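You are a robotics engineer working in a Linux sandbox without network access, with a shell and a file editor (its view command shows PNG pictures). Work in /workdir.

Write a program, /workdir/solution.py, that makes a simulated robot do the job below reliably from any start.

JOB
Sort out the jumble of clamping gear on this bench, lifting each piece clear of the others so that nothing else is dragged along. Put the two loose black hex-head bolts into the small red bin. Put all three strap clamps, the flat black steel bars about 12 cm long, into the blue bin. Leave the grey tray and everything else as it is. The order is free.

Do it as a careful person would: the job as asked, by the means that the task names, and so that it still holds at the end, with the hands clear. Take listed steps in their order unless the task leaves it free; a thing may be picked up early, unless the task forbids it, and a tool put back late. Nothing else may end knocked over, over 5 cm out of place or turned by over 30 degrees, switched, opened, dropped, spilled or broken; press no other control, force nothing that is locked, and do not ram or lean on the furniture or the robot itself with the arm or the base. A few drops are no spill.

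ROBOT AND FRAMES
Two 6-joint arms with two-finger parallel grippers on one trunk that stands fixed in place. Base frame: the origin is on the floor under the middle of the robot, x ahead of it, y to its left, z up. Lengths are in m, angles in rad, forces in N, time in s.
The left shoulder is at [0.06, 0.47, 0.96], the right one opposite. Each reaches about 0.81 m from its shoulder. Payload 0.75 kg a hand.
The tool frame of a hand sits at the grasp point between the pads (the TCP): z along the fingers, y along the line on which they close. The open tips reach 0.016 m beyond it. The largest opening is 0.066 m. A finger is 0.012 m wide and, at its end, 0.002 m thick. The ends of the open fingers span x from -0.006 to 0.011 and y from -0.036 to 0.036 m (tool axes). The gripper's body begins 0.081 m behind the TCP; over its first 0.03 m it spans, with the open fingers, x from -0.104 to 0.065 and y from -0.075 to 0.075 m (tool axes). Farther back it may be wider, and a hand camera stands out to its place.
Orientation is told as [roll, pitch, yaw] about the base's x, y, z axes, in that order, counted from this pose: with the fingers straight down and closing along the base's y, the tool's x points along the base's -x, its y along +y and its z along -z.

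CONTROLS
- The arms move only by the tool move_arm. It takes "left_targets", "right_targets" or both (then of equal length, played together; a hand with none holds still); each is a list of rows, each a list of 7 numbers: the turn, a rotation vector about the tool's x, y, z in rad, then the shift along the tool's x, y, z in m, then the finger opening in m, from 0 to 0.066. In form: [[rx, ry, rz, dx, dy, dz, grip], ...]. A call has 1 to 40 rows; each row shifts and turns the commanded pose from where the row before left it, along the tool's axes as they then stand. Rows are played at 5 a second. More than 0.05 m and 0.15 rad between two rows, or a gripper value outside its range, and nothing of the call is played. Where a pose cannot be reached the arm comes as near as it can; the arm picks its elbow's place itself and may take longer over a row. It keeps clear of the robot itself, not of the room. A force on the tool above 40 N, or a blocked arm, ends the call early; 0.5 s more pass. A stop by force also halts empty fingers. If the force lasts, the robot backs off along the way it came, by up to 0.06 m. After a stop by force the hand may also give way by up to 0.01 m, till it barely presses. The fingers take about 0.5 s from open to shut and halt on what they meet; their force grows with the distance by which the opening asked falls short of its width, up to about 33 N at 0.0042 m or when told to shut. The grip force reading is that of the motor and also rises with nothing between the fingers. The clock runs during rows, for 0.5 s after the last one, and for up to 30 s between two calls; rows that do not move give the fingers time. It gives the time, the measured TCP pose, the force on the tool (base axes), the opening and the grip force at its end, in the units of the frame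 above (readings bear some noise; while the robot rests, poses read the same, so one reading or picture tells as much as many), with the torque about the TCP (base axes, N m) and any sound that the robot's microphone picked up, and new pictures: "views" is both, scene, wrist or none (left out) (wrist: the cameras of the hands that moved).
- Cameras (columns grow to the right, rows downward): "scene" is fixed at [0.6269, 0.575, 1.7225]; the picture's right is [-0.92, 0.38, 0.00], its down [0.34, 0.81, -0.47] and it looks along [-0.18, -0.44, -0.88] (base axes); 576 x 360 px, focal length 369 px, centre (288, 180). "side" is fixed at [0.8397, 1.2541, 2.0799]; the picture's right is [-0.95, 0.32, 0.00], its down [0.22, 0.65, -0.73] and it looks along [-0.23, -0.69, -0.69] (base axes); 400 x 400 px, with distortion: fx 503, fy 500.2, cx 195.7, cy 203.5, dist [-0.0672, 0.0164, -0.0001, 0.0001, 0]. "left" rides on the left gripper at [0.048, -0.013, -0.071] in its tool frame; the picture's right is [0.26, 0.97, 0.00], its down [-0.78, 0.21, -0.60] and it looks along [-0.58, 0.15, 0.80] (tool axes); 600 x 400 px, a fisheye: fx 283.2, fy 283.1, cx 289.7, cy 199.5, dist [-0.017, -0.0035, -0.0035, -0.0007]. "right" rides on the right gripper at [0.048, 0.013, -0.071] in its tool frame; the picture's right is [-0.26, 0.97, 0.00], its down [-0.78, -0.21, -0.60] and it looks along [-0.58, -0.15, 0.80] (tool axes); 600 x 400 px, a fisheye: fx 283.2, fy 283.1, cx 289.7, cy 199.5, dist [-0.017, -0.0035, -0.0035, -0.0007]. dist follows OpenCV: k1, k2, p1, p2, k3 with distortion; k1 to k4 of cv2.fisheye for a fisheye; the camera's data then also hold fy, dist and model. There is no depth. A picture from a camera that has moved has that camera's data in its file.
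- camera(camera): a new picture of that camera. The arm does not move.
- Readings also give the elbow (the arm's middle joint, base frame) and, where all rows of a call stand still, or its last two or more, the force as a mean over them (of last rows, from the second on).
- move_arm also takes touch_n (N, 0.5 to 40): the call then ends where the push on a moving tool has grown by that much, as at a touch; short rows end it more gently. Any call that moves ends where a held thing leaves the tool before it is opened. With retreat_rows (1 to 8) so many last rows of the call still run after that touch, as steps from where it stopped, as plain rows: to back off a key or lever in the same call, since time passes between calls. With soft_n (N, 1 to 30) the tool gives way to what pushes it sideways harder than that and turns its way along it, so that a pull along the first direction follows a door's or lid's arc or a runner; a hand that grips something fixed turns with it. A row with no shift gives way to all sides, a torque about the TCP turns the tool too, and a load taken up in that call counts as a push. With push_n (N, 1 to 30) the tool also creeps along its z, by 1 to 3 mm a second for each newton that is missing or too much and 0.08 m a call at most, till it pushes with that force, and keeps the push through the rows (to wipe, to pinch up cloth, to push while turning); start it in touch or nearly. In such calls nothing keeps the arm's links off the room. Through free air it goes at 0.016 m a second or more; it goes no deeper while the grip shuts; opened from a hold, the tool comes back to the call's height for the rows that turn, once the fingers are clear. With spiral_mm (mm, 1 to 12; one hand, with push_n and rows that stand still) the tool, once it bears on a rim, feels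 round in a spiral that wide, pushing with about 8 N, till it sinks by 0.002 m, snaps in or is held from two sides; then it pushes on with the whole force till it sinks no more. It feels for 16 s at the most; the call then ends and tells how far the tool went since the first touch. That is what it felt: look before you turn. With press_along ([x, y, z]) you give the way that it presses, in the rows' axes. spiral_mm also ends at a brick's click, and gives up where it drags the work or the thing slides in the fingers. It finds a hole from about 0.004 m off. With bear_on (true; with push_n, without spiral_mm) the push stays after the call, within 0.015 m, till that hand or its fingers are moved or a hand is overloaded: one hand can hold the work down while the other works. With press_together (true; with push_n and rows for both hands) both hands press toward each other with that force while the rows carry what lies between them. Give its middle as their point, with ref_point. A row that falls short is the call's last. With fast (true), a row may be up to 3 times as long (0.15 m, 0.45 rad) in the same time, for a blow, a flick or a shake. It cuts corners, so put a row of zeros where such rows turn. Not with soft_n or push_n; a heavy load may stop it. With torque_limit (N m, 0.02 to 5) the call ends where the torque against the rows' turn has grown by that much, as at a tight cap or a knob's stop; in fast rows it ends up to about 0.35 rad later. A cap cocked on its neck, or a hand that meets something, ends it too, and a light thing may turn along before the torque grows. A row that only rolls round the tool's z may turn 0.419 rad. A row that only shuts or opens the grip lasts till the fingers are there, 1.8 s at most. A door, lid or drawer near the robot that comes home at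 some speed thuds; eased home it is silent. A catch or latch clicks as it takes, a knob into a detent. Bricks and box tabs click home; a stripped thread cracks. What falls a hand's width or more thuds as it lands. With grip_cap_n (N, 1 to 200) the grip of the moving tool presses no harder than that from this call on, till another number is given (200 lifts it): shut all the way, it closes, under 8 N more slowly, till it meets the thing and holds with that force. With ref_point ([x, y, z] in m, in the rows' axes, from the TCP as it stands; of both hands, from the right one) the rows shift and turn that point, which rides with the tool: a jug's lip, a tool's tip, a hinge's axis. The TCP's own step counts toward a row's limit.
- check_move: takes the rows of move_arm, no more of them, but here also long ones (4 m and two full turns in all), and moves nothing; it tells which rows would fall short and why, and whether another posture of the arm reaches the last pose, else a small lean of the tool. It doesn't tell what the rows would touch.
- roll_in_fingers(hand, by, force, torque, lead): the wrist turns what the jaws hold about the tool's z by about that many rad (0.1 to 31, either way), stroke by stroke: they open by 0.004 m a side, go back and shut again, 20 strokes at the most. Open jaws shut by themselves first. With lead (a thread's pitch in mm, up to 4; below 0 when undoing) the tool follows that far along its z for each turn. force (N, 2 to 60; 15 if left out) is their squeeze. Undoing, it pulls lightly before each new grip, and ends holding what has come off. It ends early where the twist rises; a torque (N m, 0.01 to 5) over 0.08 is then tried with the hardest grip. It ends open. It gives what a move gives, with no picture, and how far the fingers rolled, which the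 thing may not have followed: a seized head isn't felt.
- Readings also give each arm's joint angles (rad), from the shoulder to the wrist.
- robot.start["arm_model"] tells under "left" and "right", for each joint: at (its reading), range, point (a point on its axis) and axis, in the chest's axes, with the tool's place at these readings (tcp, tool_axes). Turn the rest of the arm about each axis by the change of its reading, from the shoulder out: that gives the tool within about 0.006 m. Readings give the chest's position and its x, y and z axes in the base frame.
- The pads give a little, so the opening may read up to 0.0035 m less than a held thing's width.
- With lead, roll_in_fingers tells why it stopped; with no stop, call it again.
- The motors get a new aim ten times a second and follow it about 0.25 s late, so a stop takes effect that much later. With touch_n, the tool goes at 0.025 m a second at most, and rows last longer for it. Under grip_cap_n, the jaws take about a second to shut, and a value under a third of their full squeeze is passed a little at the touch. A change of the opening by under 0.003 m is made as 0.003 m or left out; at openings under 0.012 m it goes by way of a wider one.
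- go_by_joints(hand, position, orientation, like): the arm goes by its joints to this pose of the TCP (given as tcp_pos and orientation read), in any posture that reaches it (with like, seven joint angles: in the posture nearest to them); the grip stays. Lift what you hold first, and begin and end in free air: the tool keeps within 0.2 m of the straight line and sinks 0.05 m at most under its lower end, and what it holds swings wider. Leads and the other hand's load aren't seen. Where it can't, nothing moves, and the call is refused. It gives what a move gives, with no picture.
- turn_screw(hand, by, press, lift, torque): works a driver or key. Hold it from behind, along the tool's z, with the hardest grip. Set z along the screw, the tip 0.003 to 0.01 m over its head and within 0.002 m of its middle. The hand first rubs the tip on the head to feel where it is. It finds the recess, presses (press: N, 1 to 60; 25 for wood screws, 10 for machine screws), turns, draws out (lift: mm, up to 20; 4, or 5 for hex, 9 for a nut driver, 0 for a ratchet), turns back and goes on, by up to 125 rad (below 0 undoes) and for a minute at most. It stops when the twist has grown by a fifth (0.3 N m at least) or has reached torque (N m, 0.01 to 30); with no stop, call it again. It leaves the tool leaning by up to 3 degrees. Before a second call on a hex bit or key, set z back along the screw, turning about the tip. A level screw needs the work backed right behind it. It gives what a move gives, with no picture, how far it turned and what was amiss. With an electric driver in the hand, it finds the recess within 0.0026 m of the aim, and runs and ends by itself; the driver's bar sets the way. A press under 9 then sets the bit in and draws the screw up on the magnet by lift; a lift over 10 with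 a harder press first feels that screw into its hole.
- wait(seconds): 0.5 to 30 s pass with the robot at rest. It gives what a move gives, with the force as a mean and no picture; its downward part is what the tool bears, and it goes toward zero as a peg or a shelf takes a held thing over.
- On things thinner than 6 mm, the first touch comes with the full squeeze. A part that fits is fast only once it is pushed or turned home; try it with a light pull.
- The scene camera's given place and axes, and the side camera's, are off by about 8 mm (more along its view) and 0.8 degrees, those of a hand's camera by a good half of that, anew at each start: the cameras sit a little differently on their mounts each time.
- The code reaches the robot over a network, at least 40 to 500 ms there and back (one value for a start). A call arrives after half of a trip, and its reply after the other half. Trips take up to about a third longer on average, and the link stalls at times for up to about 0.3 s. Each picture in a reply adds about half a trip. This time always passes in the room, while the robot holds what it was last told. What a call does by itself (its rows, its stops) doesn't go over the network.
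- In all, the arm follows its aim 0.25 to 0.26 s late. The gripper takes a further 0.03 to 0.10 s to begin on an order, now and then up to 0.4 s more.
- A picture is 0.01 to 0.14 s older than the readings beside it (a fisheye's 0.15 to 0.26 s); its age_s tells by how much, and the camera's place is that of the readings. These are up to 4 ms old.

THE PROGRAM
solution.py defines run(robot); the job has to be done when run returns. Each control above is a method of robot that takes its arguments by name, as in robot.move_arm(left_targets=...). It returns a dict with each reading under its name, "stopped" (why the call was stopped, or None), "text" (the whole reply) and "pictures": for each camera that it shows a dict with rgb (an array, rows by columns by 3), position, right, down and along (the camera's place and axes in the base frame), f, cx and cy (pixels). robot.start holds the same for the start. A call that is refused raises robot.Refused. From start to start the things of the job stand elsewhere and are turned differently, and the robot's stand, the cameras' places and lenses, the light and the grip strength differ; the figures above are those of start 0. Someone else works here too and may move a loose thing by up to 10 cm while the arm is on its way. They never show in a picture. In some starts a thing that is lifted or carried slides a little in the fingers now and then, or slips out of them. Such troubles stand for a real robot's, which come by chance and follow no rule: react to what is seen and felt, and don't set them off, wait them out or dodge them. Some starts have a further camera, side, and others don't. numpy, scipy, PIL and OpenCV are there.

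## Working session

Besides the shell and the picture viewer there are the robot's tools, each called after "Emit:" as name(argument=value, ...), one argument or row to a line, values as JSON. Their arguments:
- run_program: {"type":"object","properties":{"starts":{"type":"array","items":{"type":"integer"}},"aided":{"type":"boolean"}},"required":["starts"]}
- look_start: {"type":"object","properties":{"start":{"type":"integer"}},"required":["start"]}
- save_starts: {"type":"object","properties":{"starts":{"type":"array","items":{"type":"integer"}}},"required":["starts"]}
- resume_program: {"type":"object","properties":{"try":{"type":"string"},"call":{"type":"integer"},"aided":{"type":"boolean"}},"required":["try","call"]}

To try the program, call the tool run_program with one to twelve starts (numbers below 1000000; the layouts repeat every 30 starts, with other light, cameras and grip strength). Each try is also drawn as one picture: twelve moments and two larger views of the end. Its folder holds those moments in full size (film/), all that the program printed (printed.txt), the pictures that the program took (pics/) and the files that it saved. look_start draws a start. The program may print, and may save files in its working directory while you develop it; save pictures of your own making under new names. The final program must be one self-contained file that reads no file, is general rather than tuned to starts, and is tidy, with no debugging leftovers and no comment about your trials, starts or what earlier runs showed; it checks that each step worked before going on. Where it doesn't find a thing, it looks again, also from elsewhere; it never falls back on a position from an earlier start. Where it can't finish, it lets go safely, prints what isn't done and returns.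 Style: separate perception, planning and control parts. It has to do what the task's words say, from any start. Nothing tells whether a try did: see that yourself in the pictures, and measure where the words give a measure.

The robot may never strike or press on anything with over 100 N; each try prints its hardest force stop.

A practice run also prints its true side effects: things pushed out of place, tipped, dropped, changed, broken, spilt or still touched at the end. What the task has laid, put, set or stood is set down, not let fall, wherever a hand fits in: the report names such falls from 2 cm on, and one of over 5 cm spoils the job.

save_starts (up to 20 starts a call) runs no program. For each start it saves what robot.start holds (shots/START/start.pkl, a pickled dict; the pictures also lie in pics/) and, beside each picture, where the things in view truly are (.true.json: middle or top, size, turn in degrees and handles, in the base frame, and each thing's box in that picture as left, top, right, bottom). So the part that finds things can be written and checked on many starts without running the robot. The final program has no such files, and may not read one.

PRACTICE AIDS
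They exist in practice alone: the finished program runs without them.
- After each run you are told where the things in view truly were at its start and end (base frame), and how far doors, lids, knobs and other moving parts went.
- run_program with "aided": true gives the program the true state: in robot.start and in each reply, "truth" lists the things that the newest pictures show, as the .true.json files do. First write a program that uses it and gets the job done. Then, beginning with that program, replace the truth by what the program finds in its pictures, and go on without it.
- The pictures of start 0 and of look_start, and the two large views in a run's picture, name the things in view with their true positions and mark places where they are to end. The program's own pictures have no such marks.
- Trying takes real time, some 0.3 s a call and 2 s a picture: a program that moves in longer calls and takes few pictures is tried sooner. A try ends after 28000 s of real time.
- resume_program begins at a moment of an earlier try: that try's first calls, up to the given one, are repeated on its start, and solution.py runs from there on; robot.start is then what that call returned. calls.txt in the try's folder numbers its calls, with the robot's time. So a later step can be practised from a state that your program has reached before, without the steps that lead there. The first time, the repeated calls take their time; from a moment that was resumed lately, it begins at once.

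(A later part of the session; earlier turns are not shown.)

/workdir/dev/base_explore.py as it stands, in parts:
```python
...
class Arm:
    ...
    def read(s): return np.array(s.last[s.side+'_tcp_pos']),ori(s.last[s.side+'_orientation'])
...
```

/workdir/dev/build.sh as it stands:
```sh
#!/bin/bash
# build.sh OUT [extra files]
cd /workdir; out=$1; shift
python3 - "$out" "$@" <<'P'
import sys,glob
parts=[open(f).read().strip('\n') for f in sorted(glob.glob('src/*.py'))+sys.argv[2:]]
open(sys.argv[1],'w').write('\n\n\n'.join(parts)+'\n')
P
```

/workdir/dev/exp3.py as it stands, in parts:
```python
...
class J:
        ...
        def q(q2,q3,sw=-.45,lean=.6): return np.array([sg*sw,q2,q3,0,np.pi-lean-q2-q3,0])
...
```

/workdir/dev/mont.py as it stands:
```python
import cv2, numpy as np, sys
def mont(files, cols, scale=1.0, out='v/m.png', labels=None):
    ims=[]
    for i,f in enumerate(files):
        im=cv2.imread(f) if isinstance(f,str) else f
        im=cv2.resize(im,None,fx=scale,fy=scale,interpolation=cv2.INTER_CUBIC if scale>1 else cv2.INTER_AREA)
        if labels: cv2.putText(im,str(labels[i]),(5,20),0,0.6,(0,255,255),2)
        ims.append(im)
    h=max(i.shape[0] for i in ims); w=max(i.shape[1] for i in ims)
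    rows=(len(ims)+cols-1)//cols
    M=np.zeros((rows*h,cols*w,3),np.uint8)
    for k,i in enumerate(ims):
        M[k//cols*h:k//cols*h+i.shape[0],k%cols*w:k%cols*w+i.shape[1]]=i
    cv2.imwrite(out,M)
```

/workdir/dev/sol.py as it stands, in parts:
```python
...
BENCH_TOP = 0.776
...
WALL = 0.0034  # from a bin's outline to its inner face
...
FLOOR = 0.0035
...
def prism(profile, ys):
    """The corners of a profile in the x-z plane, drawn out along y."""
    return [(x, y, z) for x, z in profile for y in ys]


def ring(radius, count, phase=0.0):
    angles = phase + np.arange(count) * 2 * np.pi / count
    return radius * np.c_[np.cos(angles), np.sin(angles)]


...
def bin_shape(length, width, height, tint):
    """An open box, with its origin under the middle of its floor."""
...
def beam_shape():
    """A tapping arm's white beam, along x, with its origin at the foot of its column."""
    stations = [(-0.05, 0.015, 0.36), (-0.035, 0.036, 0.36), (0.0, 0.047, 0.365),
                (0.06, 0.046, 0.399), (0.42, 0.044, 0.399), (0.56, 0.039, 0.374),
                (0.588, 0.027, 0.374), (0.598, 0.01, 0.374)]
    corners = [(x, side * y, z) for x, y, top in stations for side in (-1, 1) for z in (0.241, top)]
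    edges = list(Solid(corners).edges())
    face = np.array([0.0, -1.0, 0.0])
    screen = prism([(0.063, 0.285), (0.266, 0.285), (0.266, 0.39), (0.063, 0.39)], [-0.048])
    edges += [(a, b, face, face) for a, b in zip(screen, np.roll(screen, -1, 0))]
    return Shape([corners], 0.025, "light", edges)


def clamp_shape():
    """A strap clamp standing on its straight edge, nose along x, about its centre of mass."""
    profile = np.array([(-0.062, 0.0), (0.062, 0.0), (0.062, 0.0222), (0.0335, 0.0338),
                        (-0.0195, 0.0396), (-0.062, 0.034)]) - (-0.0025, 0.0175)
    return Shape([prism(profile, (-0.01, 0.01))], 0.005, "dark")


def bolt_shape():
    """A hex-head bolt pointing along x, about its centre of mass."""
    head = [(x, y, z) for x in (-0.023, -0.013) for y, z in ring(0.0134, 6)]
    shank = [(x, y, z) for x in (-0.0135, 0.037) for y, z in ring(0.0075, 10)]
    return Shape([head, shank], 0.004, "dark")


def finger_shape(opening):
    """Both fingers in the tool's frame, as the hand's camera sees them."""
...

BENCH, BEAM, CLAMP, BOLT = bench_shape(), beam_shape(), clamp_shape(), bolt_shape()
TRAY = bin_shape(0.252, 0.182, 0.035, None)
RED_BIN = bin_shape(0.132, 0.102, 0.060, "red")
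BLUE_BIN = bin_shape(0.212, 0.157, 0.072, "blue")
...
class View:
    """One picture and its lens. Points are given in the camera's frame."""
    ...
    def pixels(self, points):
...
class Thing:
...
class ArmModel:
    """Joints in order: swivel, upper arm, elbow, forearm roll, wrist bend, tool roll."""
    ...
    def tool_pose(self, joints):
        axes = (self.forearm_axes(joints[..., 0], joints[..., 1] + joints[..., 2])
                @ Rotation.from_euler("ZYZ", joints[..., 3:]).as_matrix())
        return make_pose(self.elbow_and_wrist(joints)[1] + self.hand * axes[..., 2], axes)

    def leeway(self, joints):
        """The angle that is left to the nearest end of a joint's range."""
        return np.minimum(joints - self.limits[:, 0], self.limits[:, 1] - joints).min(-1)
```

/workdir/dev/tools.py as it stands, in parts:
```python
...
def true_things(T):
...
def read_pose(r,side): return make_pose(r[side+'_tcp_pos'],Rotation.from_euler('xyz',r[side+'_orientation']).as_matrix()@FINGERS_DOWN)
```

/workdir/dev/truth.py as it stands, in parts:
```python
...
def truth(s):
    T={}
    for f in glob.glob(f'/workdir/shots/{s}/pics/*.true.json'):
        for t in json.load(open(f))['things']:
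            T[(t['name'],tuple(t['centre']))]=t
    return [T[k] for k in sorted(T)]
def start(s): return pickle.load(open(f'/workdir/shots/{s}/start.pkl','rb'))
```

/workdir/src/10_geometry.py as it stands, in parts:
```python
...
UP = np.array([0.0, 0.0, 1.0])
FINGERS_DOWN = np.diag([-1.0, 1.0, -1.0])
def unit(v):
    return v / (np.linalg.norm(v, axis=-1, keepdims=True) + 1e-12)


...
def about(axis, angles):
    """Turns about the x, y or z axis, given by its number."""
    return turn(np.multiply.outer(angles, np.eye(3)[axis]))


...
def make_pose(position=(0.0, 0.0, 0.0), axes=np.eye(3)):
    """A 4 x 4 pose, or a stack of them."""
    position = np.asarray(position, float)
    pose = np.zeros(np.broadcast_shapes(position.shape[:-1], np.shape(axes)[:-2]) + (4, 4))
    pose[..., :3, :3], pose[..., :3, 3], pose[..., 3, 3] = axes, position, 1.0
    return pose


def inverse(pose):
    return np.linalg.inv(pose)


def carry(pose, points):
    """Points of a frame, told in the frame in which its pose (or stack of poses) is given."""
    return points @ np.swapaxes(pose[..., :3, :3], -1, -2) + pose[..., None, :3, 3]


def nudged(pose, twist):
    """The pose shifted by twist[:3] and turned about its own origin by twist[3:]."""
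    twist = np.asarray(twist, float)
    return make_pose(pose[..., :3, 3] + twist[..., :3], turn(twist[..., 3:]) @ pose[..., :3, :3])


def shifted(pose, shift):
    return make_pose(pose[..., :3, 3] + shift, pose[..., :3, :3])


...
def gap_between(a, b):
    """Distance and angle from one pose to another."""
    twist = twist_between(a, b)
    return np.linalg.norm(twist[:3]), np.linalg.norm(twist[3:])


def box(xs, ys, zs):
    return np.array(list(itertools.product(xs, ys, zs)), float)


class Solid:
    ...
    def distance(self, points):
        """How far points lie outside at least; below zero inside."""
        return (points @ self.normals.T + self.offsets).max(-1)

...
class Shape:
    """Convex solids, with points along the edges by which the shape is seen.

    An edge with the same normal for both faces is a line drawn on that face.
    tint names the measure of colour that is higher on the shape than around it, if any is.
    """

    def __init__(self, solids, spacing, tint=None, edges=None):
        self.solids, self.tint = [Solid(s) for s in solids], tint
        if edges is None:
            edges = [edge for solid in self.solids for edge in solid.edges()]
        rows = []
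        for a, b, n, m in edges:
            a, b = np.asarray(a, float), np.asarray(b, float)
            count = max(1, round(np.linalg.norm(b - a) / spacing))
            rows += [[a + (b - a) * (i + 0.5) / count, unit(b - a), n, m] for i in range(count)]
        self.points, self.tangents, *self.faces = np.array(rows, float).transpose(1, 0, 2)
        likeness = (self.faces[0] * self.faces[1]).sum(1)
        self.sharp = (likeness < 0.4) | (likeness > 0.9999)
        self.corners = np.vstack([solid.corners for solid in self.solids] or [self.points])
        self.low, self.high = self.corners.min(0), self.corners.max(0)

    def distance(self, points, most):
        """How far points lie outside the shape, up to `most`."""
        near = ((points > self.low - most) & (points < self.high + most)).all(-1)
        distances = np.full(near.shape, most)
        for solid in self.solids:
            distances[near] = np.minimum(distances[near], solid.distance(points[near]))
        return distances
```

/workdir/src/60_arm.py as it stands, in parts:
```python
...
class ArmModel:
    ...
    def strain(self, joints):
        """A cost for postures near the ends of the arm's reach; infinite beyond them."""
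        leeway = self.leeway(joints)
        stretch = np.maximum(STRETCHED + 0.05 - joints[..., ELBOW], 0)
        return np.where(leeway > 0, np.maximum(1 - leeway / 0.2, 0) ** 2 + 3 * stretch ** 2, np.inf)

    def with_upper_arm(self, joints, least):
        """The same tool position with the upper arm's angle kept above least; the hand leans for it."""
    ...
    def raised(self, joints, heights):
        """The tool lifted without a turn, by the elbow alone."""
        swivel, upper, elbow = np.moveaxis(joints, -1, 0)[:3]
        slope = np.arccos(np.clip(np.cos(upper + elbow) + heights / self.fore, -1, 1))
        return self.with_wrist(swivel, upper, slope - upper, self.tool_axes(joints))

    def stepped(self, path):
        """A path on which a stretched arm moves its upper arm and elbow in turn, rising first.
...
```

```bash
cd /workdir && python3 - <<'EOF'
p='/workdir/src/10_geometry.py'; s=open(p).read()
s=s.replace('''    tint names the measure of colour that is higher on the shape than around it, if any is.
    """
''','''    tint names the measure of colour that is higher on the shape than around it, if any is.
    A hand has to stay out of the shape's bulk, and likes to keep its margin from it.
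    """
''')
s=s.replace('''        self.low, self.high = self.corners.min(0), self.corners.max(0)
''','''        self.low, self.high = self.corners.min(0), self.corners.max(0)
        self.bulk, self.margin = self, 0.008
''')
open(p,'w').write(s)
p='/workdir/src/20_models.py'; s=open(p).read()
s=s.replace('''    return Shape([corners], 0.025, "light", edges)
''','''    shape = Shape([corners], 0.025, "light", edges)
    column = [(x, y, z) for x, y in ring(0.06, 10) for z in (0.0, 0.24)]
    with_fittings = [(x * 1.012, side * (y + 0.008), z)
                     for x, y, _ in stations for side in (-1, 1) for z in (0.227, 0.8)]
    shape.bulk, shape.margin = Shape([column, with_fittings], 0.1), 0.035
    return shape
''')
s=s.replace('''    return Shape([prism(profile, (-0.01, 0.01))], 0.005, "dark")
''','''    shape = Shape([prism(profile, (-0.01, 0.01))], 0.005, "dark")
    shape.waist, shape.heavy = box([0.0], (-0.01, 0.01), (-0.0175, 0.0203)), True
    return shape
''')
s=s.replace('''    return Shape([head, shank], 0.004, "dark")
''','''    shape = Shape([head, shank], 0.004, "dark")
    shape.waist, shape.heavy = box([0.005], (-0.0075, 0.0075), (-0.0075, 0.0075)), False
    return shape
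''')
s=s.replace('''BENCH, BEAM, CLAMP''','''def hand_shape():
    """The rail, both cameras and the wrist, in the tool's frame."""
    spare_camera = [(-0.04, -0.115), (-0.102, -0.095), (-0.112, -0.117), (-0.075, -0.135), (-0.04, -0.13)]
    return Shape([box((-0.04, 0.02), (-0.06, 0.06), (-0.081, -0.125)),
                  prism(spare_camera, (-0.022, 0.022)),
                  prism([(0.035, -0.075), (0.052, -0.064), (0.065, -0.081), (0.045, -0.1)], (-0.027, 0.027)),
                  box((-0.03, 0.03), (-0.035, 0.035), (-0.125, -0.225))], 0.011)


HAND, FINGER = hand_shape(), Shape([solid.corners for solid in finger_shape(0.0).solids[3:]], 0.009)
BENCH, BEAM, CLAMP''')
open(p,'w').write(s)
EOF
cat > src/65_plan.py <<'EOF'
# --------------------------------------------------------------------------------------
# Planning: routes, grasps and places
# --------------------------------------------------------------------------------------

CARRY_HEIGHT = BENCH_TOP + 0.092  # of the lowest point of hand and load, under way
CLUTTER_HEIGHT = BENCH_TOP + 0.08  # the other things on the bench stay below it
GRIP_POINT = np.array([0.003, 0.0, 0.009])
TIP_BEYOND_GRIP = 0.007
DRAWN_IN = np.array([0.35, 2.0])  # upper arm and elbow
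RELEASE_PLAY = 0.011
FINGER_POINTS = np.vstack([FINGER.corners[:3], FINGER.points[::2]])


def finger_points(side, offsets):
    return (FINGER_POINTS + np.multiply.outer(offsets, [[0.0, 1.0, 0.0]])) * (1, side, 1)


def hand_points(opening, load=None):
    """Points on the hand's edges, and on those of a load given in the tool's frame."""
    parts = [HAND.points, HAND.corners, finger_points(1, opening / 2), finger_points(-1, opening / 2)]
    if load is not None:
        parts.append(carry(load.pose, np.vstack([load.shape.corners, load.shape.points[::2]])))
    return np.vstack(parts)


def lowest(poses, points):
    return (poses[..., 2, :3] @ points.T).min(-1) + poses[..., 2, 3]


def crowding(points, obstacles):
    """A cost for each cloud of points: 0 in the open, 1 at a touch, steep beyond."""
    cost = 0.0
    for thing in obstacles:
        margin = thing.shape.margin
        gap = thing.shape.bulk.distance(carry(inverse(thing.pose), points), margin).min(-1)
        cost = cost + ((1 - gap / margin) ** 2 - 1500 * np.minimum(gap, 0)) * np.sqrt(margin / 0.008)
    return cost


def dense(corners, step=0.07):
    """A path of joint angles through corners, in small steps."""
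    parts = [np.linspace(a, b, int(np.abs(b - a).max() / step) + 2)[1:]
             for a, b in zip(corners, corners[1:])]
    return np.vstack([corners[0]] + parts)


def plumb_path(arm, poses, heights, least_upper=-np.inf):
    """Joint angles at heights straight above tool poses."""
    above = shifted(poses[..., None, :, :], np.multiply.outer(heights, UP))
    return arm.with_upper_arm(arm.joints(above), least_upper)


def least_upper_for(shape, joints):
    """The shoulder can hold and lower a heavy load at a distance, but it cannot raise it."""
    return joints[..., UPPER] if shape.heavy else -np.inf


def plan_route(arm, start, goal, opening, obstacles, load=None):
    """The cost and path of the best way between two postures, above all that is on the bench."""
    points = hand_points(opening, load)
    reaches = [None, start[1:3], goal[1:3]] + ([] if load and load.shape.heavy else [DRAWN_IN])
    options = []
    for rank, reach in enumerate(reaches):
        between = [] if reach is None else [np.r_[end[0], reach, end[3:]] for end in (start, goal)]
        path = dense([start, *between, goal])
        path = arm.raised(path, np.maximum(CARRY_HEIGHT - lowest(arm.tool_pose(path), points), 0))
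        path = dense(arm.stepped(dense([start, *path, goal])))
        cost = crowding(carry(arm.tool_pose(path), points), obstacles).max() + 0.1 * rank
        within = arm.leeway(path).min() > min(arm.leeway(start), 0) - 0.02
        options.append((cost if within else np.inf, path))
        if options[-1][0] < 0.1 * (rank + 1):
            break
    return min(options, key=lambda option: option[0])


def upright_frame(pose):
    """A frame at a lying piece: x along it, y across the faces to grip, z up."""
    along = pose[:3, 0]
    side = min(pose[:3, 1:3].T, key=lambda axis: abs(axis[2]))
    side = side * np.copysign(1, np.cross(along, side)[2])
    return make_pose(pose[:3, 3], np.c_[along, side, np.cross(along, side)])


class Grasp:
    """One way to take a piece. pose is that of the open hand in the piece's frame."""

    def __init__(self, cost, pose, opening, width, play, load):
        self.cost, self.pose, self.opening, self.width = cost, pose, opening, width
        self.play, self.load = play, load


def grasp_options(arm, piece, obstacles):
    """Grasps that the arm reaches and can lift from, best first."""
    frame = upright_frame(piece.pose)
    lie = inverse(frame) @ piece.pose
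    waist, bottom = carry(lie, piece.shape.waist), lowest(lie, piece.shape.corners)
    width = np.ptp(waist[:, 1])
    deepest = max(waist[:, 2].max() - 0.021, bottom + 0.0025)
    tips = [deepest] + [z for z in waist[:, 2].max() - (0.016, 0.012) if z > deepest + 0.003]
    flip, pitch, roll, tip = np.array(list(itertools.product(
        (0, np.pi), np.linspace(-0.77, 0.77, 15), np.linspace(-0.24, 0.24, 5), tips))).T
    centres = waist.mean(0) * (1, 1, 0) + np.outer(tip + TIP_BEYOND_GRIP, UP)
    square = about(2, flip) @ FINGERS_DOWN @ about(1, pitch)
    held, shut = (make_pose(centres, axes) @ make_pose(-GRIP_POINT)
                  for axes in (square, about(0, roll) @ square))
    poses = frame @ shut
    joints = arm.joints(poses)
    lifts = plumb_path(arm, poses, [0.025, 0.05], least_upper_for(piece.shape, joints[:, None]))
    costs = (0.8 * pitch ** 2 + 12 * roll ** 2 + 130 * (tip - deepest)
             + arm.strain(joints) + arm.strain(lifts).max(-1))
    kept = np.flatnonzero(np.isfinite(costs))
    poses, costs, held, lifts = poses[kept], costs[kept], held[kept], lifts[kept]

    plays, chosen = np.array([0.0015, 0.003, 0.005, 0.008, 0.012]), []
    for side in (1, -1):
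        points = carry(poses[:, None], finger_points(side, width / 2 + plays))
        tightness = crowding(points, obstacles) + (1 - plays / plays[-1]) ** 2
        chosen.append(plays[tightness.argmin(-1)])
        costs = costs + tightness.min(-1)
    body = carry(np.concatenate([poses[:, None], arm.tool_pose(lifts[:, -1:])], 1), HAND.points)
    costs = costs + crowding(body, obstacles + [piece]).max(-1) + low_body_cost(poses)
    return [Grasp(costs[i], inverse(piece.pose) @ poses[i] @ make_pose((0, (chosen[0][i] - chosen[1][i]) / 2, 0)),
                  width + chosen[0][i] + chosen[1][i], width, min(chosen[0][i], chosen[1][i]),
                  Thing(piece.name, piece.shape, inverse(held[i]) @ lie))
            for i in np.argsort(costs)]


def low_body_cost(poses):
    return (np.maximum(CLUTTER_HEIGHT - lowest(poses, HAND.corners), 0) / 0.035) ** 2


def lanes_in(bin_shape, size):
    """Where pieces of a size can lie side by side in a bin, with room for the fingers.

    Each row holds: pattern, lane, x, y, yaw.
    """
    inner, rows = 2 * (bin_shape.half - WALL), []
    pitch, border = size[1] + 0.016, size[1] / 2 + 0.026
    for pattern, (way, count) in enumerate(itertools.product((0, 1), (2, 3, 4))):
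        slack = (inner[1 - way] - (count - 1) * pitch - 2 * border) / (count + 1)
        if not -0.002 < slack < 0.016:
            continue
        free = (inner[way] - size[0]) / 2 - 0.006
        for lane, along, flip in itertools.product(
                range(count), np.linspace(-free, free, 1 + 2 * round(free / 0.015)), (0, np.pi)):
            across = (lane - (count - 1) / 2) * (pitch + slack)
            rows.append((pattern, lane, *np.roll((along, across), way), way * np.pi / 2 + flip))
    return np.array(rows)


def place_options(arm, start, load, width, target, obstacles, to_follow, floor):
    """Costs and ways down for the places of a load in a bin, with room for pieces to follow."""
    piece_pose = arm.tool_pose(start) @ load.pose
    lie = inverse(upright_frame(piece_pose)) @ piece_pose
    corners = carry(lie, load.shape.corners)
    foot = np.r_[(corners.min(0) + corners.max(0))[:2] / 2, corners[:, 2].min()]
    lanes = lanes_in(target.shape, np.ptp(corners, axis=0)).repeat(3, 0)
    spots = target.pose @ make_pose(np.c_[lanes[:, 2:4], np.zeros(len(lanes))], about(2, lanes[:, 4]))
    poses = spots @ make_pose(-foot) @ lie @ inverse(load.pose)
    outward = np.resize([0.0, 0.13, 0.26], len(lanes))[:, None] * unit(np.cross(poses[:, :3, 3] - arm.shoulder, UP))
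    poses = nudged(poses, np.c_[np.zeros_like(outward), outward])

    least, load_points = least_upper_for(load.shape, start), carry(load.pose, load.shape.corners)
    levels, heights = np.linspace(CARRY_HEIGHT, floor, 4), np.zeros((len(lanes), 4))
    for _ in range(3):
        ways = plumb_path(arm, poses, heights, least)
        reached = arm.tool_pose(ways)
        heights += levels - lowest(reached, load_points)
    lying = reached[:, -1] @ load.pose @ inverse(lie)
    fall = lying[:, 2, 3] + foot[2] - floor
    costs = (arm.strain(ways).max(-1) + (fall / 0.012) ** 2 + 12 * (1 - lying[:, 2, 2])
             + 0.05 * np.abs(ways[:, 0] - start).sum(-1) + low_body_cost(reached[:, -1]))
    kept = costs < 20
    points = carry(reached[kept], hand_points(width + RELEASE_PLAY / 2, load))
    costs[kept] += crowding(points, obstacles).max(-1)
    costs[~kept] = np.inf

    best = {tuple(key): min(costs[(lanes[:, :2] == key).all(1)].min(), 6.0) for key in np.unique(lanes[:, :2], axis=0)}
    for key in best:
        others = sorted(cost for other, cost in best.items() if other[0] == key[0] and other != key)
        costs[(lanes[:, :2] == key).all(1)] += sum((others + [6.0] * to_follow)[:to_follow])
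    return costs, ways


def plan_carry(arm, start, load, width, target, obstacles, to_follow):
    """The cost, the route and the way down that bring a load into its bin, or None."""
    inside = [thing for thing in obstacles if thing is not target and lies_in(thing, target)]
    floors = [BENCH_TOP + FLOOR] + [carry(thing.pose, thing.shape.corners)[:, 2].max() + 0.002 for thing in inside]
    best = (HOPELESS * (1 + to_follow), None, None)
    for storey, floor in enumerate(sorted(floors)):
        surcharge = 5.0 * min(storey, 1)
        if best[0] < surcharge:
            break
        costs, ways = place_options(arm, start, load, width, target, obstacles, to_follow, floor)
        for i in np.argsort(costs)[:6]:
            if costs[i] + surcharge < best[0]:
                cost, route = plan_route(arm, start, ways[i, 0], width, obstacles, load)
                best = min(best, (cost + costs[i] + surcharge, route, ways[i]), key=lambda plan: plan[0])
    return None if best[1] is None else best


HOPELESS = 15.0


def lies_in(thing, container):
    place = (inverse(container.pose) @ thing.pose)[:2, 3]
    return bool((np.abs(place) < container.shape.half - WALL).all())


def plan_grasp(arm, now, piece, target, obstacles, to_follow):
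    """The grasp that serves best for the whole way of a piece into its bin, or None."""
    best, tried = (np.inf, None), []
    for grasp in grasp_options(arm, piece, obstacles):
        if grasp.cost > min(best[0], HOPELESS) or len(tried) >= 14:
            break
        if sum(gap_between(grasp.load.pose, other)[1] < 0.05 for other in tried) >= 1:
            continue
        tried.append(grasp.load.pose)
        pose = piece.pose @ grasp.pose
        joints = arm.joints(pose)
        lifted = plumb_path(arm, pose, [0.05], least_upper_for(piece.shape, joints))[0]
        plan = plan_carry(arm, lifted, grasp.load, grasp.width, target, obstacles, to_follow)
        if plan is not None:
            cost = grasp.cost + plan[0] + 0.05 * np.abs(joints - now).sum()
            best = min(best, (cost, grasp), key=lambda option: option[0])
    return best[1]
EOF
dev/build.sh dev/sol.py; cat > dev/t3.py <<'EOF'
from tools import *
import time
np.set_printoptions(linewidth=200,suppress=True,precision=2)
def gaps(arm,path,pts,obs):
    P=carry(arm.tool_pose(path),pts); return {t.name[:5]:round(float(t.shape.bulk.distance(carry(inverse(t.pose),P),.05).min()*1e3)) for t in obs if t.shape in (BEAM,BLUE_BIN,RED_BIN) and t.shape.bulk.distance(carry(inverse(t.pose),P),.05).min()<.035}
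for s in map(int,sys.argv[1:]):
    T=true_things(truth(s)); d=start(s)
    for side,shape,bs in (('left',CLAMP,BLUE_BIN),('right',BOLT,RED_BIN))[:1+(len(sys.argv)<6)]:
        arm=ArmModel(d,side); now=arm.joints(read_pose(d,side)); target=[t for t in T if t.shape is bs][0]
        P=sorted([t for t in T if t.shape is shape],key=lambda t:-np.linalg.norm(t.pose[:3,3]-arm.shoulder))
        for k,p in enumerate(P):
            t0=time.time(); obs=[t for t in T if t is not p and t.shape is not BENCH]; n=len(P)-1-k
            g=plan_grasp(arm,now,p,target,obs,n)
            if g is None: print(s,side,k,'NONE'); continue
            t1=time.time()-t0
            pose=p.pose@g.pose; q=arm.joints(pose); lifted=plumb_path(arm,pose,[.05],least_upper_for(shape,q))[0]
            c,route,way=plan_carry(arm,lifted,g.load,g.width,target,obs,n)
            end=arm.tool_pose(way[-1])@g.load.pose; loc=inverse(target.pose)@end
            print(s,side[0],k,'g%.1f c%.1f'%(g.cost,c),'pit %.2f rol %.2f op %.3f'%(np.arcsin(pose[2,0]),np.arcsin(pose[2,1]),g.opening),'q',q[1:3],'min3 %.2f'%route[:,2].min(),'->',way[-1][1:3],'tilt',end[2,:2],'at',loc[:2,3],round(np.degrees(np.arctan2(loc[1,0],loc[0,0]))),gaps(arm,np.vstack([route,dense(way)]),hand_points(g.width,g.load),obs),'%.1fs'%t1)
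            p.pose=make_pose([*end[:2,3],p.pose[2,3]],about(2,np.arctan2(end[1,0],end[0,0]))); now=way[0]
EOF
cd dev && python3 t3.py 0 8 17 27
```

```text
0 l 0 g0.4 c3.2 pit 0.33 rol -0.12 op 0.044 q [1.09 0.83] min3 0.47 -> [1.09 0.82] tilt [-0.    0.04] at [ 0.02 -0.04] -180 {'parts': 2, 'beam': 26} 3.0s
0 l 1 g0.1 c1.6 pit 0.33 rol 0.00 op 0.044 q [0.99 1.03] min3 0.69 -> [1.09 0.84] tilt [0. 0.] at [-0.03  0.  ] 180 {'parts': 2} 3.1s
0 l 2 g1.0 c2.7 pit -0.33 rol 0.00 op 0.044 q [0.93 1.13] min3 0.63 -> [1.12 0.76] tilt [0.07 0.11] at [-0.04  0.04] 0 {'parts': 3, 'beam': 7} 5.1s
0 r 0 g2.4 c2.4 pit 0.35 rol -0.24 op 0.035 q [1.22 0.62] min3 0.45 -> [0.94 1.16] tilt [-0.12 -0.06] at [-0.02 -0.  ] -90 {'rejec': 2, 'beam': 17} 6.4s
0 r 1 g0.5 c0.9 pit 0.19 rol 0.00 op 0.039 q [0.89 1.24] min3 1.07 -> [0.82 1.36] tilt [0. 0.] at [0.02 0.  ] 90 {'rejec': 2, 'beam': 30} 5.7s
8 l 0 g2.8 c13.7 pit -0.64 rol 0.24 op 0.040 q [1.26 0.62] min3 0.20 -> [1.29 0.54] tilt [-0.  0.] at [-0.02 -0.03] 0 {'parts': 2, 'beam': 9} 2.4s
8 l 1 g1.1 c4.9 pit 0.32 rol -0.24 op 0.044 q [1.15 0.73] min3 0.31 -> [1.21 0.6 ] tilt [-0.13  0.03] at [0.03 0.04] 0 {'parts': 2, 'beam': 32} 4.1s
8 l 2 g1.4 c2.3 pit 0.33 rol 0.12 op 0.044 q [1.12 0.78] min3 0.45 -> [1.14 0.75] tilt [ 0.13 -0.03] at [0.04 0.  ] -180 {'parts': 2} 1.1s
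8 r 0 g2.3 c2.3 pit 0.35 rol -0.24 op 0.035 q [1.21 0.66] min3 0.48 -> [0.85 1.33] tilt [-0.13 -0.03] at [-0.02  0.01] -90 {'rejec': 2, 'beam': 16} 5.7s
8 r 1 g0.4 c0.9 pit 0.30 rol 0.00 op 0.039 q [0.86 1.33] min3 1.16 -> [0.74 1.54] tilt [-0. -0.] at [ 0.02 -0.02] 90 {'rejec': 2, 'beam': 24} 3.9s
17 left 0 NONE
17 left 1 NONE
17 left 2 NONE
17 r 0 g1.4 c3.4 pit 0.14 rol -0.12 op 0.039 q [1.04 0.95] min3 0.78 -> [0.6 1.8] tilt [0. 0.] at [-0.02  0.01] -90 {'rejec': 3, 'beam': 1} 4.7s
17 r 1 g0.5 c0.8 pit 0.30 rol 0.00 op 0.039 q [0.75 1.53] min3 1.36 -> [0.61 1.77] tilt [-0. -0.] at [0.02 0.02] -90 {'rejec': 3, 'beam': 31} 4.2s
27 l 0 g0.2 c3.1 pit 0.33 rol 0.00 op 0.044 q [1.02 0.97] min3 0.61 -> [1.02 0.97] tilt [-0.01 -0.01] at [0.   0.04] -180 {'parts': 2, 'beam': 19} 5.6s
27 l 1 g0.0 c1.7 pit -0.22 rol 0.00 op 0.044 q [0.93 1.1 ] min3 0.76 -> [0.93 1.08] tilt [ 0.05 -0.03] at [-0.03  0.  ] -180 {'parts': 2} 6.2s
27 l 2 g1.1 c1.0 pit 0.33 rol -0.12 op 0.044 q [0.88 1.24] min3 0.88 -> [0.88 1.24] tilt [ 0.06 -0.02] at [ 0.03 -0.04] 0 {'parts': 2} 7.3s
27 r 0 g1.4 c3.4 pit 0.14 rol -0.12 op 0.039 q [1.04 0.95] min3 0.78 -> [0.7 1.6] tilt [-0.  0.] at [-0.02 -0.01] 90 {'rejec': 2, 'beam': 1} 4.6s
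27 r 1 g0.5 c0.9 pit 0.30 rol 0.00 op 0.039 q [0.75 1.53] min3 1.36 -> [0.57 1.86] tilt [-0. -0.] at [ 0.02 -0.02] 90 {'rejec': 2, 'beam': 32} 4.6s
```

```bash
cd /workdir/dev && python3 -c "
from tools import *
ims=[]
for s in (17,3,12,21):
    d=start(s); v=View(d['pictures']['scene']); P=read_pose(d,'left'); c=v.pixels(carry(inverse(v.pose)@P,np.array([[0,0,-.11]])))[0].astype(int)
    k=5; x0,y0=max(c[0]-70,0),max(c[1]-60,0); im=v.rgb[y0:y0+120,x0:x0+140,::-1]; im=(255*(im/255.)**.55).astype(np.uint8); im=cv2.resize(im,None,fx=k,fy=k,interpolation=cv2.INTER_CUBIC)
    for p in v.pixels(carry(inverse(v.pose)@P,np.vstack([HAND.corners,[[0,.033,.016],[0,-.033,.016]]]))): cv2.circle(im,tuple(((p-[x0,y0]+.5)*k).astype(int)),2,(0,255,0),-1)
    ims.append(im)
mont(ims,2,1,'../v/a.png')"
```

```text
(no output)
```

View /workdir/v/a.png

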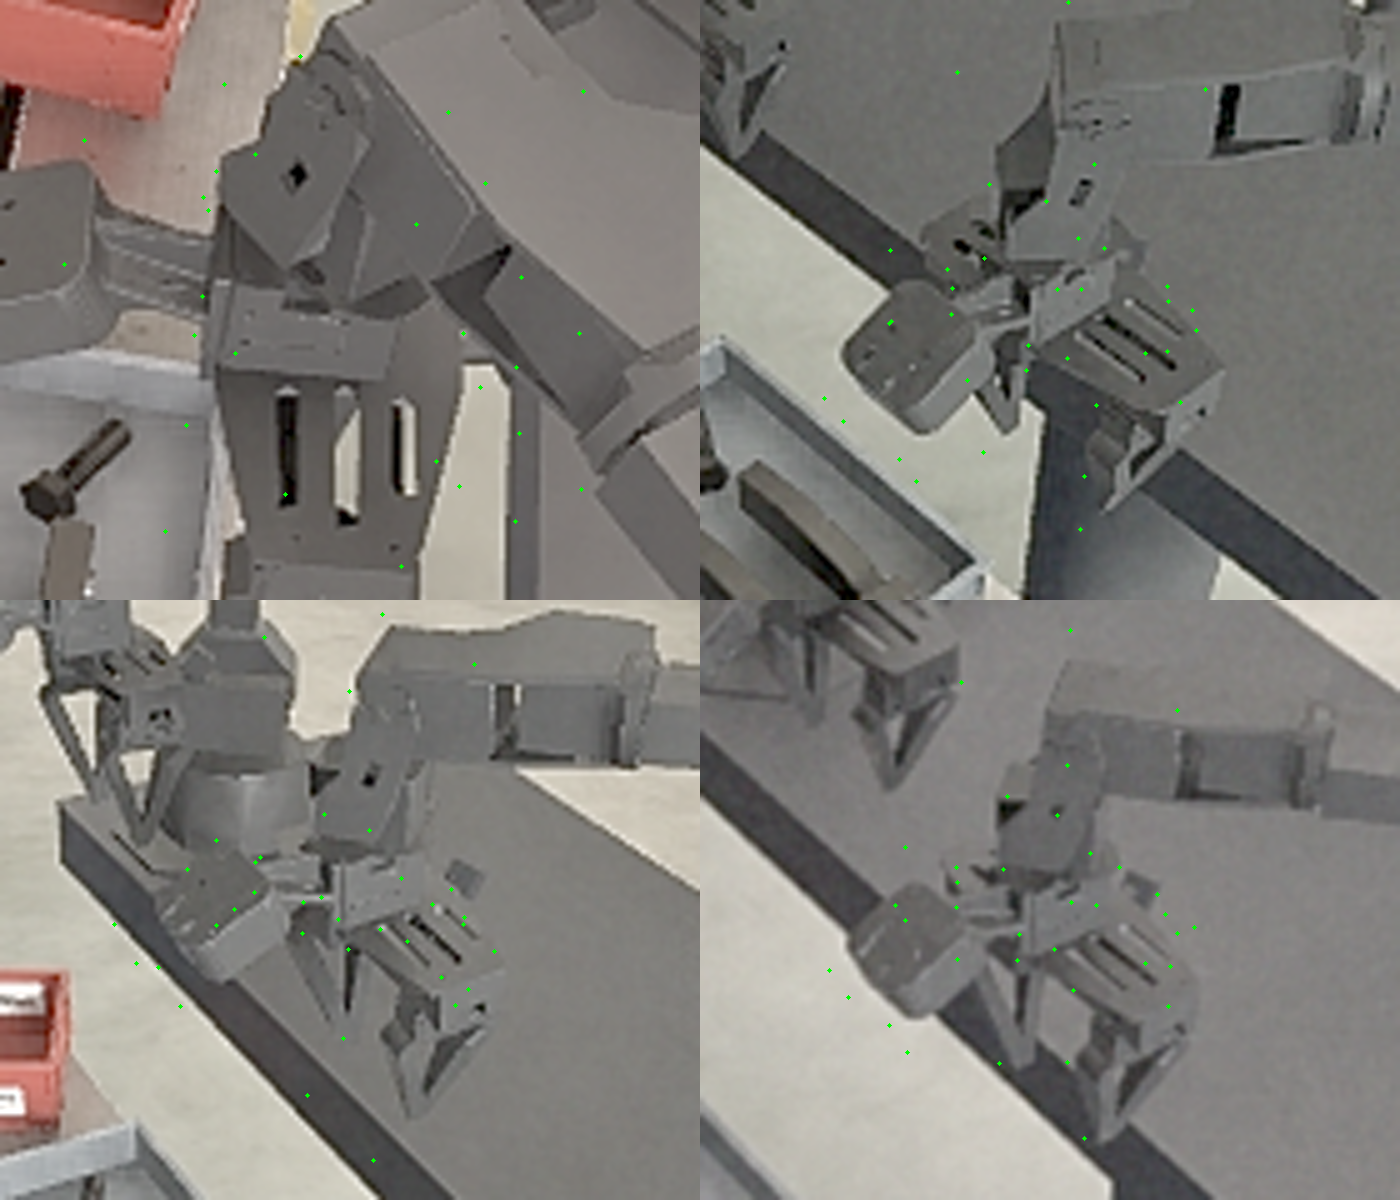

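```bash
cd /workdir && python3 - <<'EOF'
p='/workdir/src/20_models.py'; s=open(p).read()
s=s.replace("prism([(0.035, -0.075), (0.052, -0.064), (0.065, -0.081), (0.045, -0.1)], (-0.027, 0.027))","prism([(0.039, -0.077), (0.055, -0.066), (0.065, -0.081), (0.049, -0.093)], (-0.024, 0.024))")
s=s.replace("(x * 1.012, side * (y + 0.008), z)","(x * 1.006, side * (y + 0.004), z)").replace("(0.227, 0.8)","(0.235, 0.8)")
open(p,'w').write(s)
EOF
dev/build.sh dev/sol.py; cd dev; cat > t4.py <<'EOF'
from tools import *
import sol
exec(open('t3.py').read().split('for s in map')[0])
sol.HOPELESS=100
s=int(sys.argv[1]); T=true_things(truth(s)); d=start(s); arm=ArmModel(d,'left'); target=[t for t in T if t.shape is BLUE_BIN][0]
p=sorted([t for t in T if t.shape is CLAMP],key=lambda t:-np.linalg.norm(t.pose[:3,3]-arm.shoulder))[int(sys.argv[2])]
obs=[t for t in T if t is not p and t.shape is not BENCH]; tried=[]
for g in grasp_options(arm,p,obs):
    if any(gap_between(g.load.pose,o)[1]<.05 for o in tried): continue
    tried.append(g.load.pose); pose=p.pose@g.pose; q=arm.joints(pose); lifted=plumb_path(arm,pose,[.05],q[1])[0]
    r=plan_carry(arm,lifted,g.load,g.width,target,obs,0)
    print('g%.1f'%g.cost,'pit %.2f rol %.2f'%(np.arcsin(pose[2,0]),np.arcsin(pose[2,1])),q,end=' ')
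    if r is None: print(); continue
    c,route,way=r; end=arm.tool_pose(way[-1])@g.load.pose; loc=inverse(target.pose)@end
    print('c%.1f'%c,'min3 %.2f'%route[:,2].min(),way[-1][1:],end[2,:2],loc[:2,3],round(np.degrees(np.arctan2(loc[1,0],loc[0,0]))),gaps(arm,route,hand_points(g.width,g.load),obs),gaps(arm,dense(way),hand_points(g.width,g.load),obs))
EOF
python3 t4.py 17 0; python3 t4.py 8 0
```

```text
g0.1 pit 0.33 rol 0.00 [-0.79  1.02  0.97 -0.29  0.94 -2.21] c4.9 min3 0.63 [ 1.09  0.83 -0.16  0.78 -2.7 ] [-0.12 -0.04] [0.03 0.04] 0 {'parts': 20, 'beam': 0} {'parts': 2, 'beam': 0}
g0.2 pit 0.44 rol 0.00 [-0.76  0.98  1.07 -0.44  0.82 -2.07] c4.3 min3 0.72 [ 1.06  0.94 -0.28  0.62 -2.57] [-0.12 -0.04] [0.03 0.02] 0 {'parts': 20, 'beam': 3} {'parts': 2, 'beam': 3}
g0.2 pit 0.22 rol 0.00 [-0.81  1.07  0.85 -0.17  1.07 -2.31] c28.5 min3 0.52 [ 1.07  0.85 -0.11  0.76 -2.74] [-0.24 -0.08] [0.03 0.04] -1 {'parts': 20, 'beam': -3} {'parts': 2, 'beam': -3}
g0.3 pit 0.11 rol -0.12 [-0.87  1.07  0.84  0.02  1.07 -2.45] c70.7 min3 0.51 [ 1.14  0.68 -0.05  0.96 -2.8 ] [-0.25 -0.08] [0.03 0.04] -1 {'parts': 20, 'beam': -10} {'parts': 3, 'beam': -10}
g0.3 pit -0.33 rol 0.12 [-0.83  0.97  1.05 -0.19  0.8   0.88] 
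g0.3 pit -0.22 rol 0.12 [-0.85  1.02  0.94 -0.07  0.94  0.76] 
g0.4 pit -0.44 rol 0.00 [-0.76  0.99  1.05 -0.43  0.84  1.05] 
g0.5 pit -0.11 rol 0.12 [-0.88  1.09  0.8   0.02  1.09  0.69] 
g0.5 pit 0.55 rol 0.00 [-0.73  0.96  1.16 -0.62  0.74 -1.89] c3.3 min3 0.78 [ 1.08  0.91 -0.33  0.66 -2.54] [-0.  0.] [0.03 0.03] 0 {'parts': 20, 'beam': 6} {'parts': 2, 'beam': 8}
g0.6 pit -0.55 rol 0.00 [-0.74  0.96  1.14 -0.61  0.75  1.23] 
g0.6 pit 0.00 rol -0.12 [-0.9   1.15  0.68  0.1   1.24 -2.5 ] 
g0.9 pit 0.00 rol 0.24 [-0.94  1.1   0.78  0.21  1.12  0.55] 
g1.0 pit -0.66 rol 0.00 [-0.71  0.95  1.21 -0.82  0.69  1.44] 
g1.2 pit -0.11 rol -0.24 [-0.96  1.17  0.65  0.27  1.28 -2.62] 
g1.4 pit 0.66 rol 0.00 [-0.7   0.95  1.23 -0.84  0.68 -1.67] c4.4 min3 0.82 [ 1.08  0.97 -0.53  0.55 -2.31] [-0. -0.] [ 0.03 -0.  ] 0 {'parts': 20, 'beam': 6} {'parts': 0, 'beam': 10}
g1.5 pit 0.11 rol 0.24 [-0.96  1.2   0.6   0.27  1.31  0.53] 
g1.8 pit -0.77 rol 0.00 [-0.68  0.95  1.28 -1.06  0.67  1.68] 
g2.7 pit 0.77 rol 0.00 [-0.67  0.95  1.29 -1.08  0.67 -1.43] c7.0 min3 0.83 [ 1.18  0.86 -0.9   0.38 -1.97] [-0.12 -0.04] [-0.02 -0.  ] 0 {'parts': 20, 'beam': 3} {'parts': 0, 'beam': 5}
g3.3 pit -0.21 rol -0.24 [-0.98  1.3   0.41  0.32  1.49 -2.61] 
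g2.6 pit 0.53 rol -0.24 [-0.73  1.27  0.55 -0.36  0.81 -2.04] 
g2.7 pit -0.64 rol 0.24 [-0.7   1.26  0.62 -0.55  0.73  1.26] c3.6 min3 0.20 [ 1.29  0.54  0.18  0.67 -0.28] [-0.  0.] [-0.02 -0.03] 0 {'parts': 20, 'beam': 13} {'parts': 2, 'beam': 15}
g2.8 pit -0.53 rol 0.24 [-0.73  1.29  0.51 -0.35  0.83  1.08] c5.2 min3 0.18 [ 1.29  0.51  0.15  0.71 -0.26] [-0.1   0.01] [-0.02 -0.02] 0 {'parts': 20, 'beam': 6} {'parts': 2, 'beam': 13}
g3.1 pit 0.64 rol -0.24 [-0.7   1.24  0.66 -0.57  0.71 -1.85] 
g3.4 pit -0.76 rol 0.12 [-0.66  1.3   0.57 -0.75  0.82  1.36] c6.2 min3 0.19 [ 1.31  0.55  0.25  0.54 -0.34] [-0.  0.] [-0.04 -0.03] 0 {'parts': 20, 'beam': 3} {'parts': 1, 'beam': 10}
g4.2 pit 0.43 rol -0.24 [-0.75  1.34  0.38 -0.2   0.96 -2.19] 
g4.3 pit 0.76 rol -0.12 [-0.65  1.28  0.6  -0.76  0.82 -1.76] 
```

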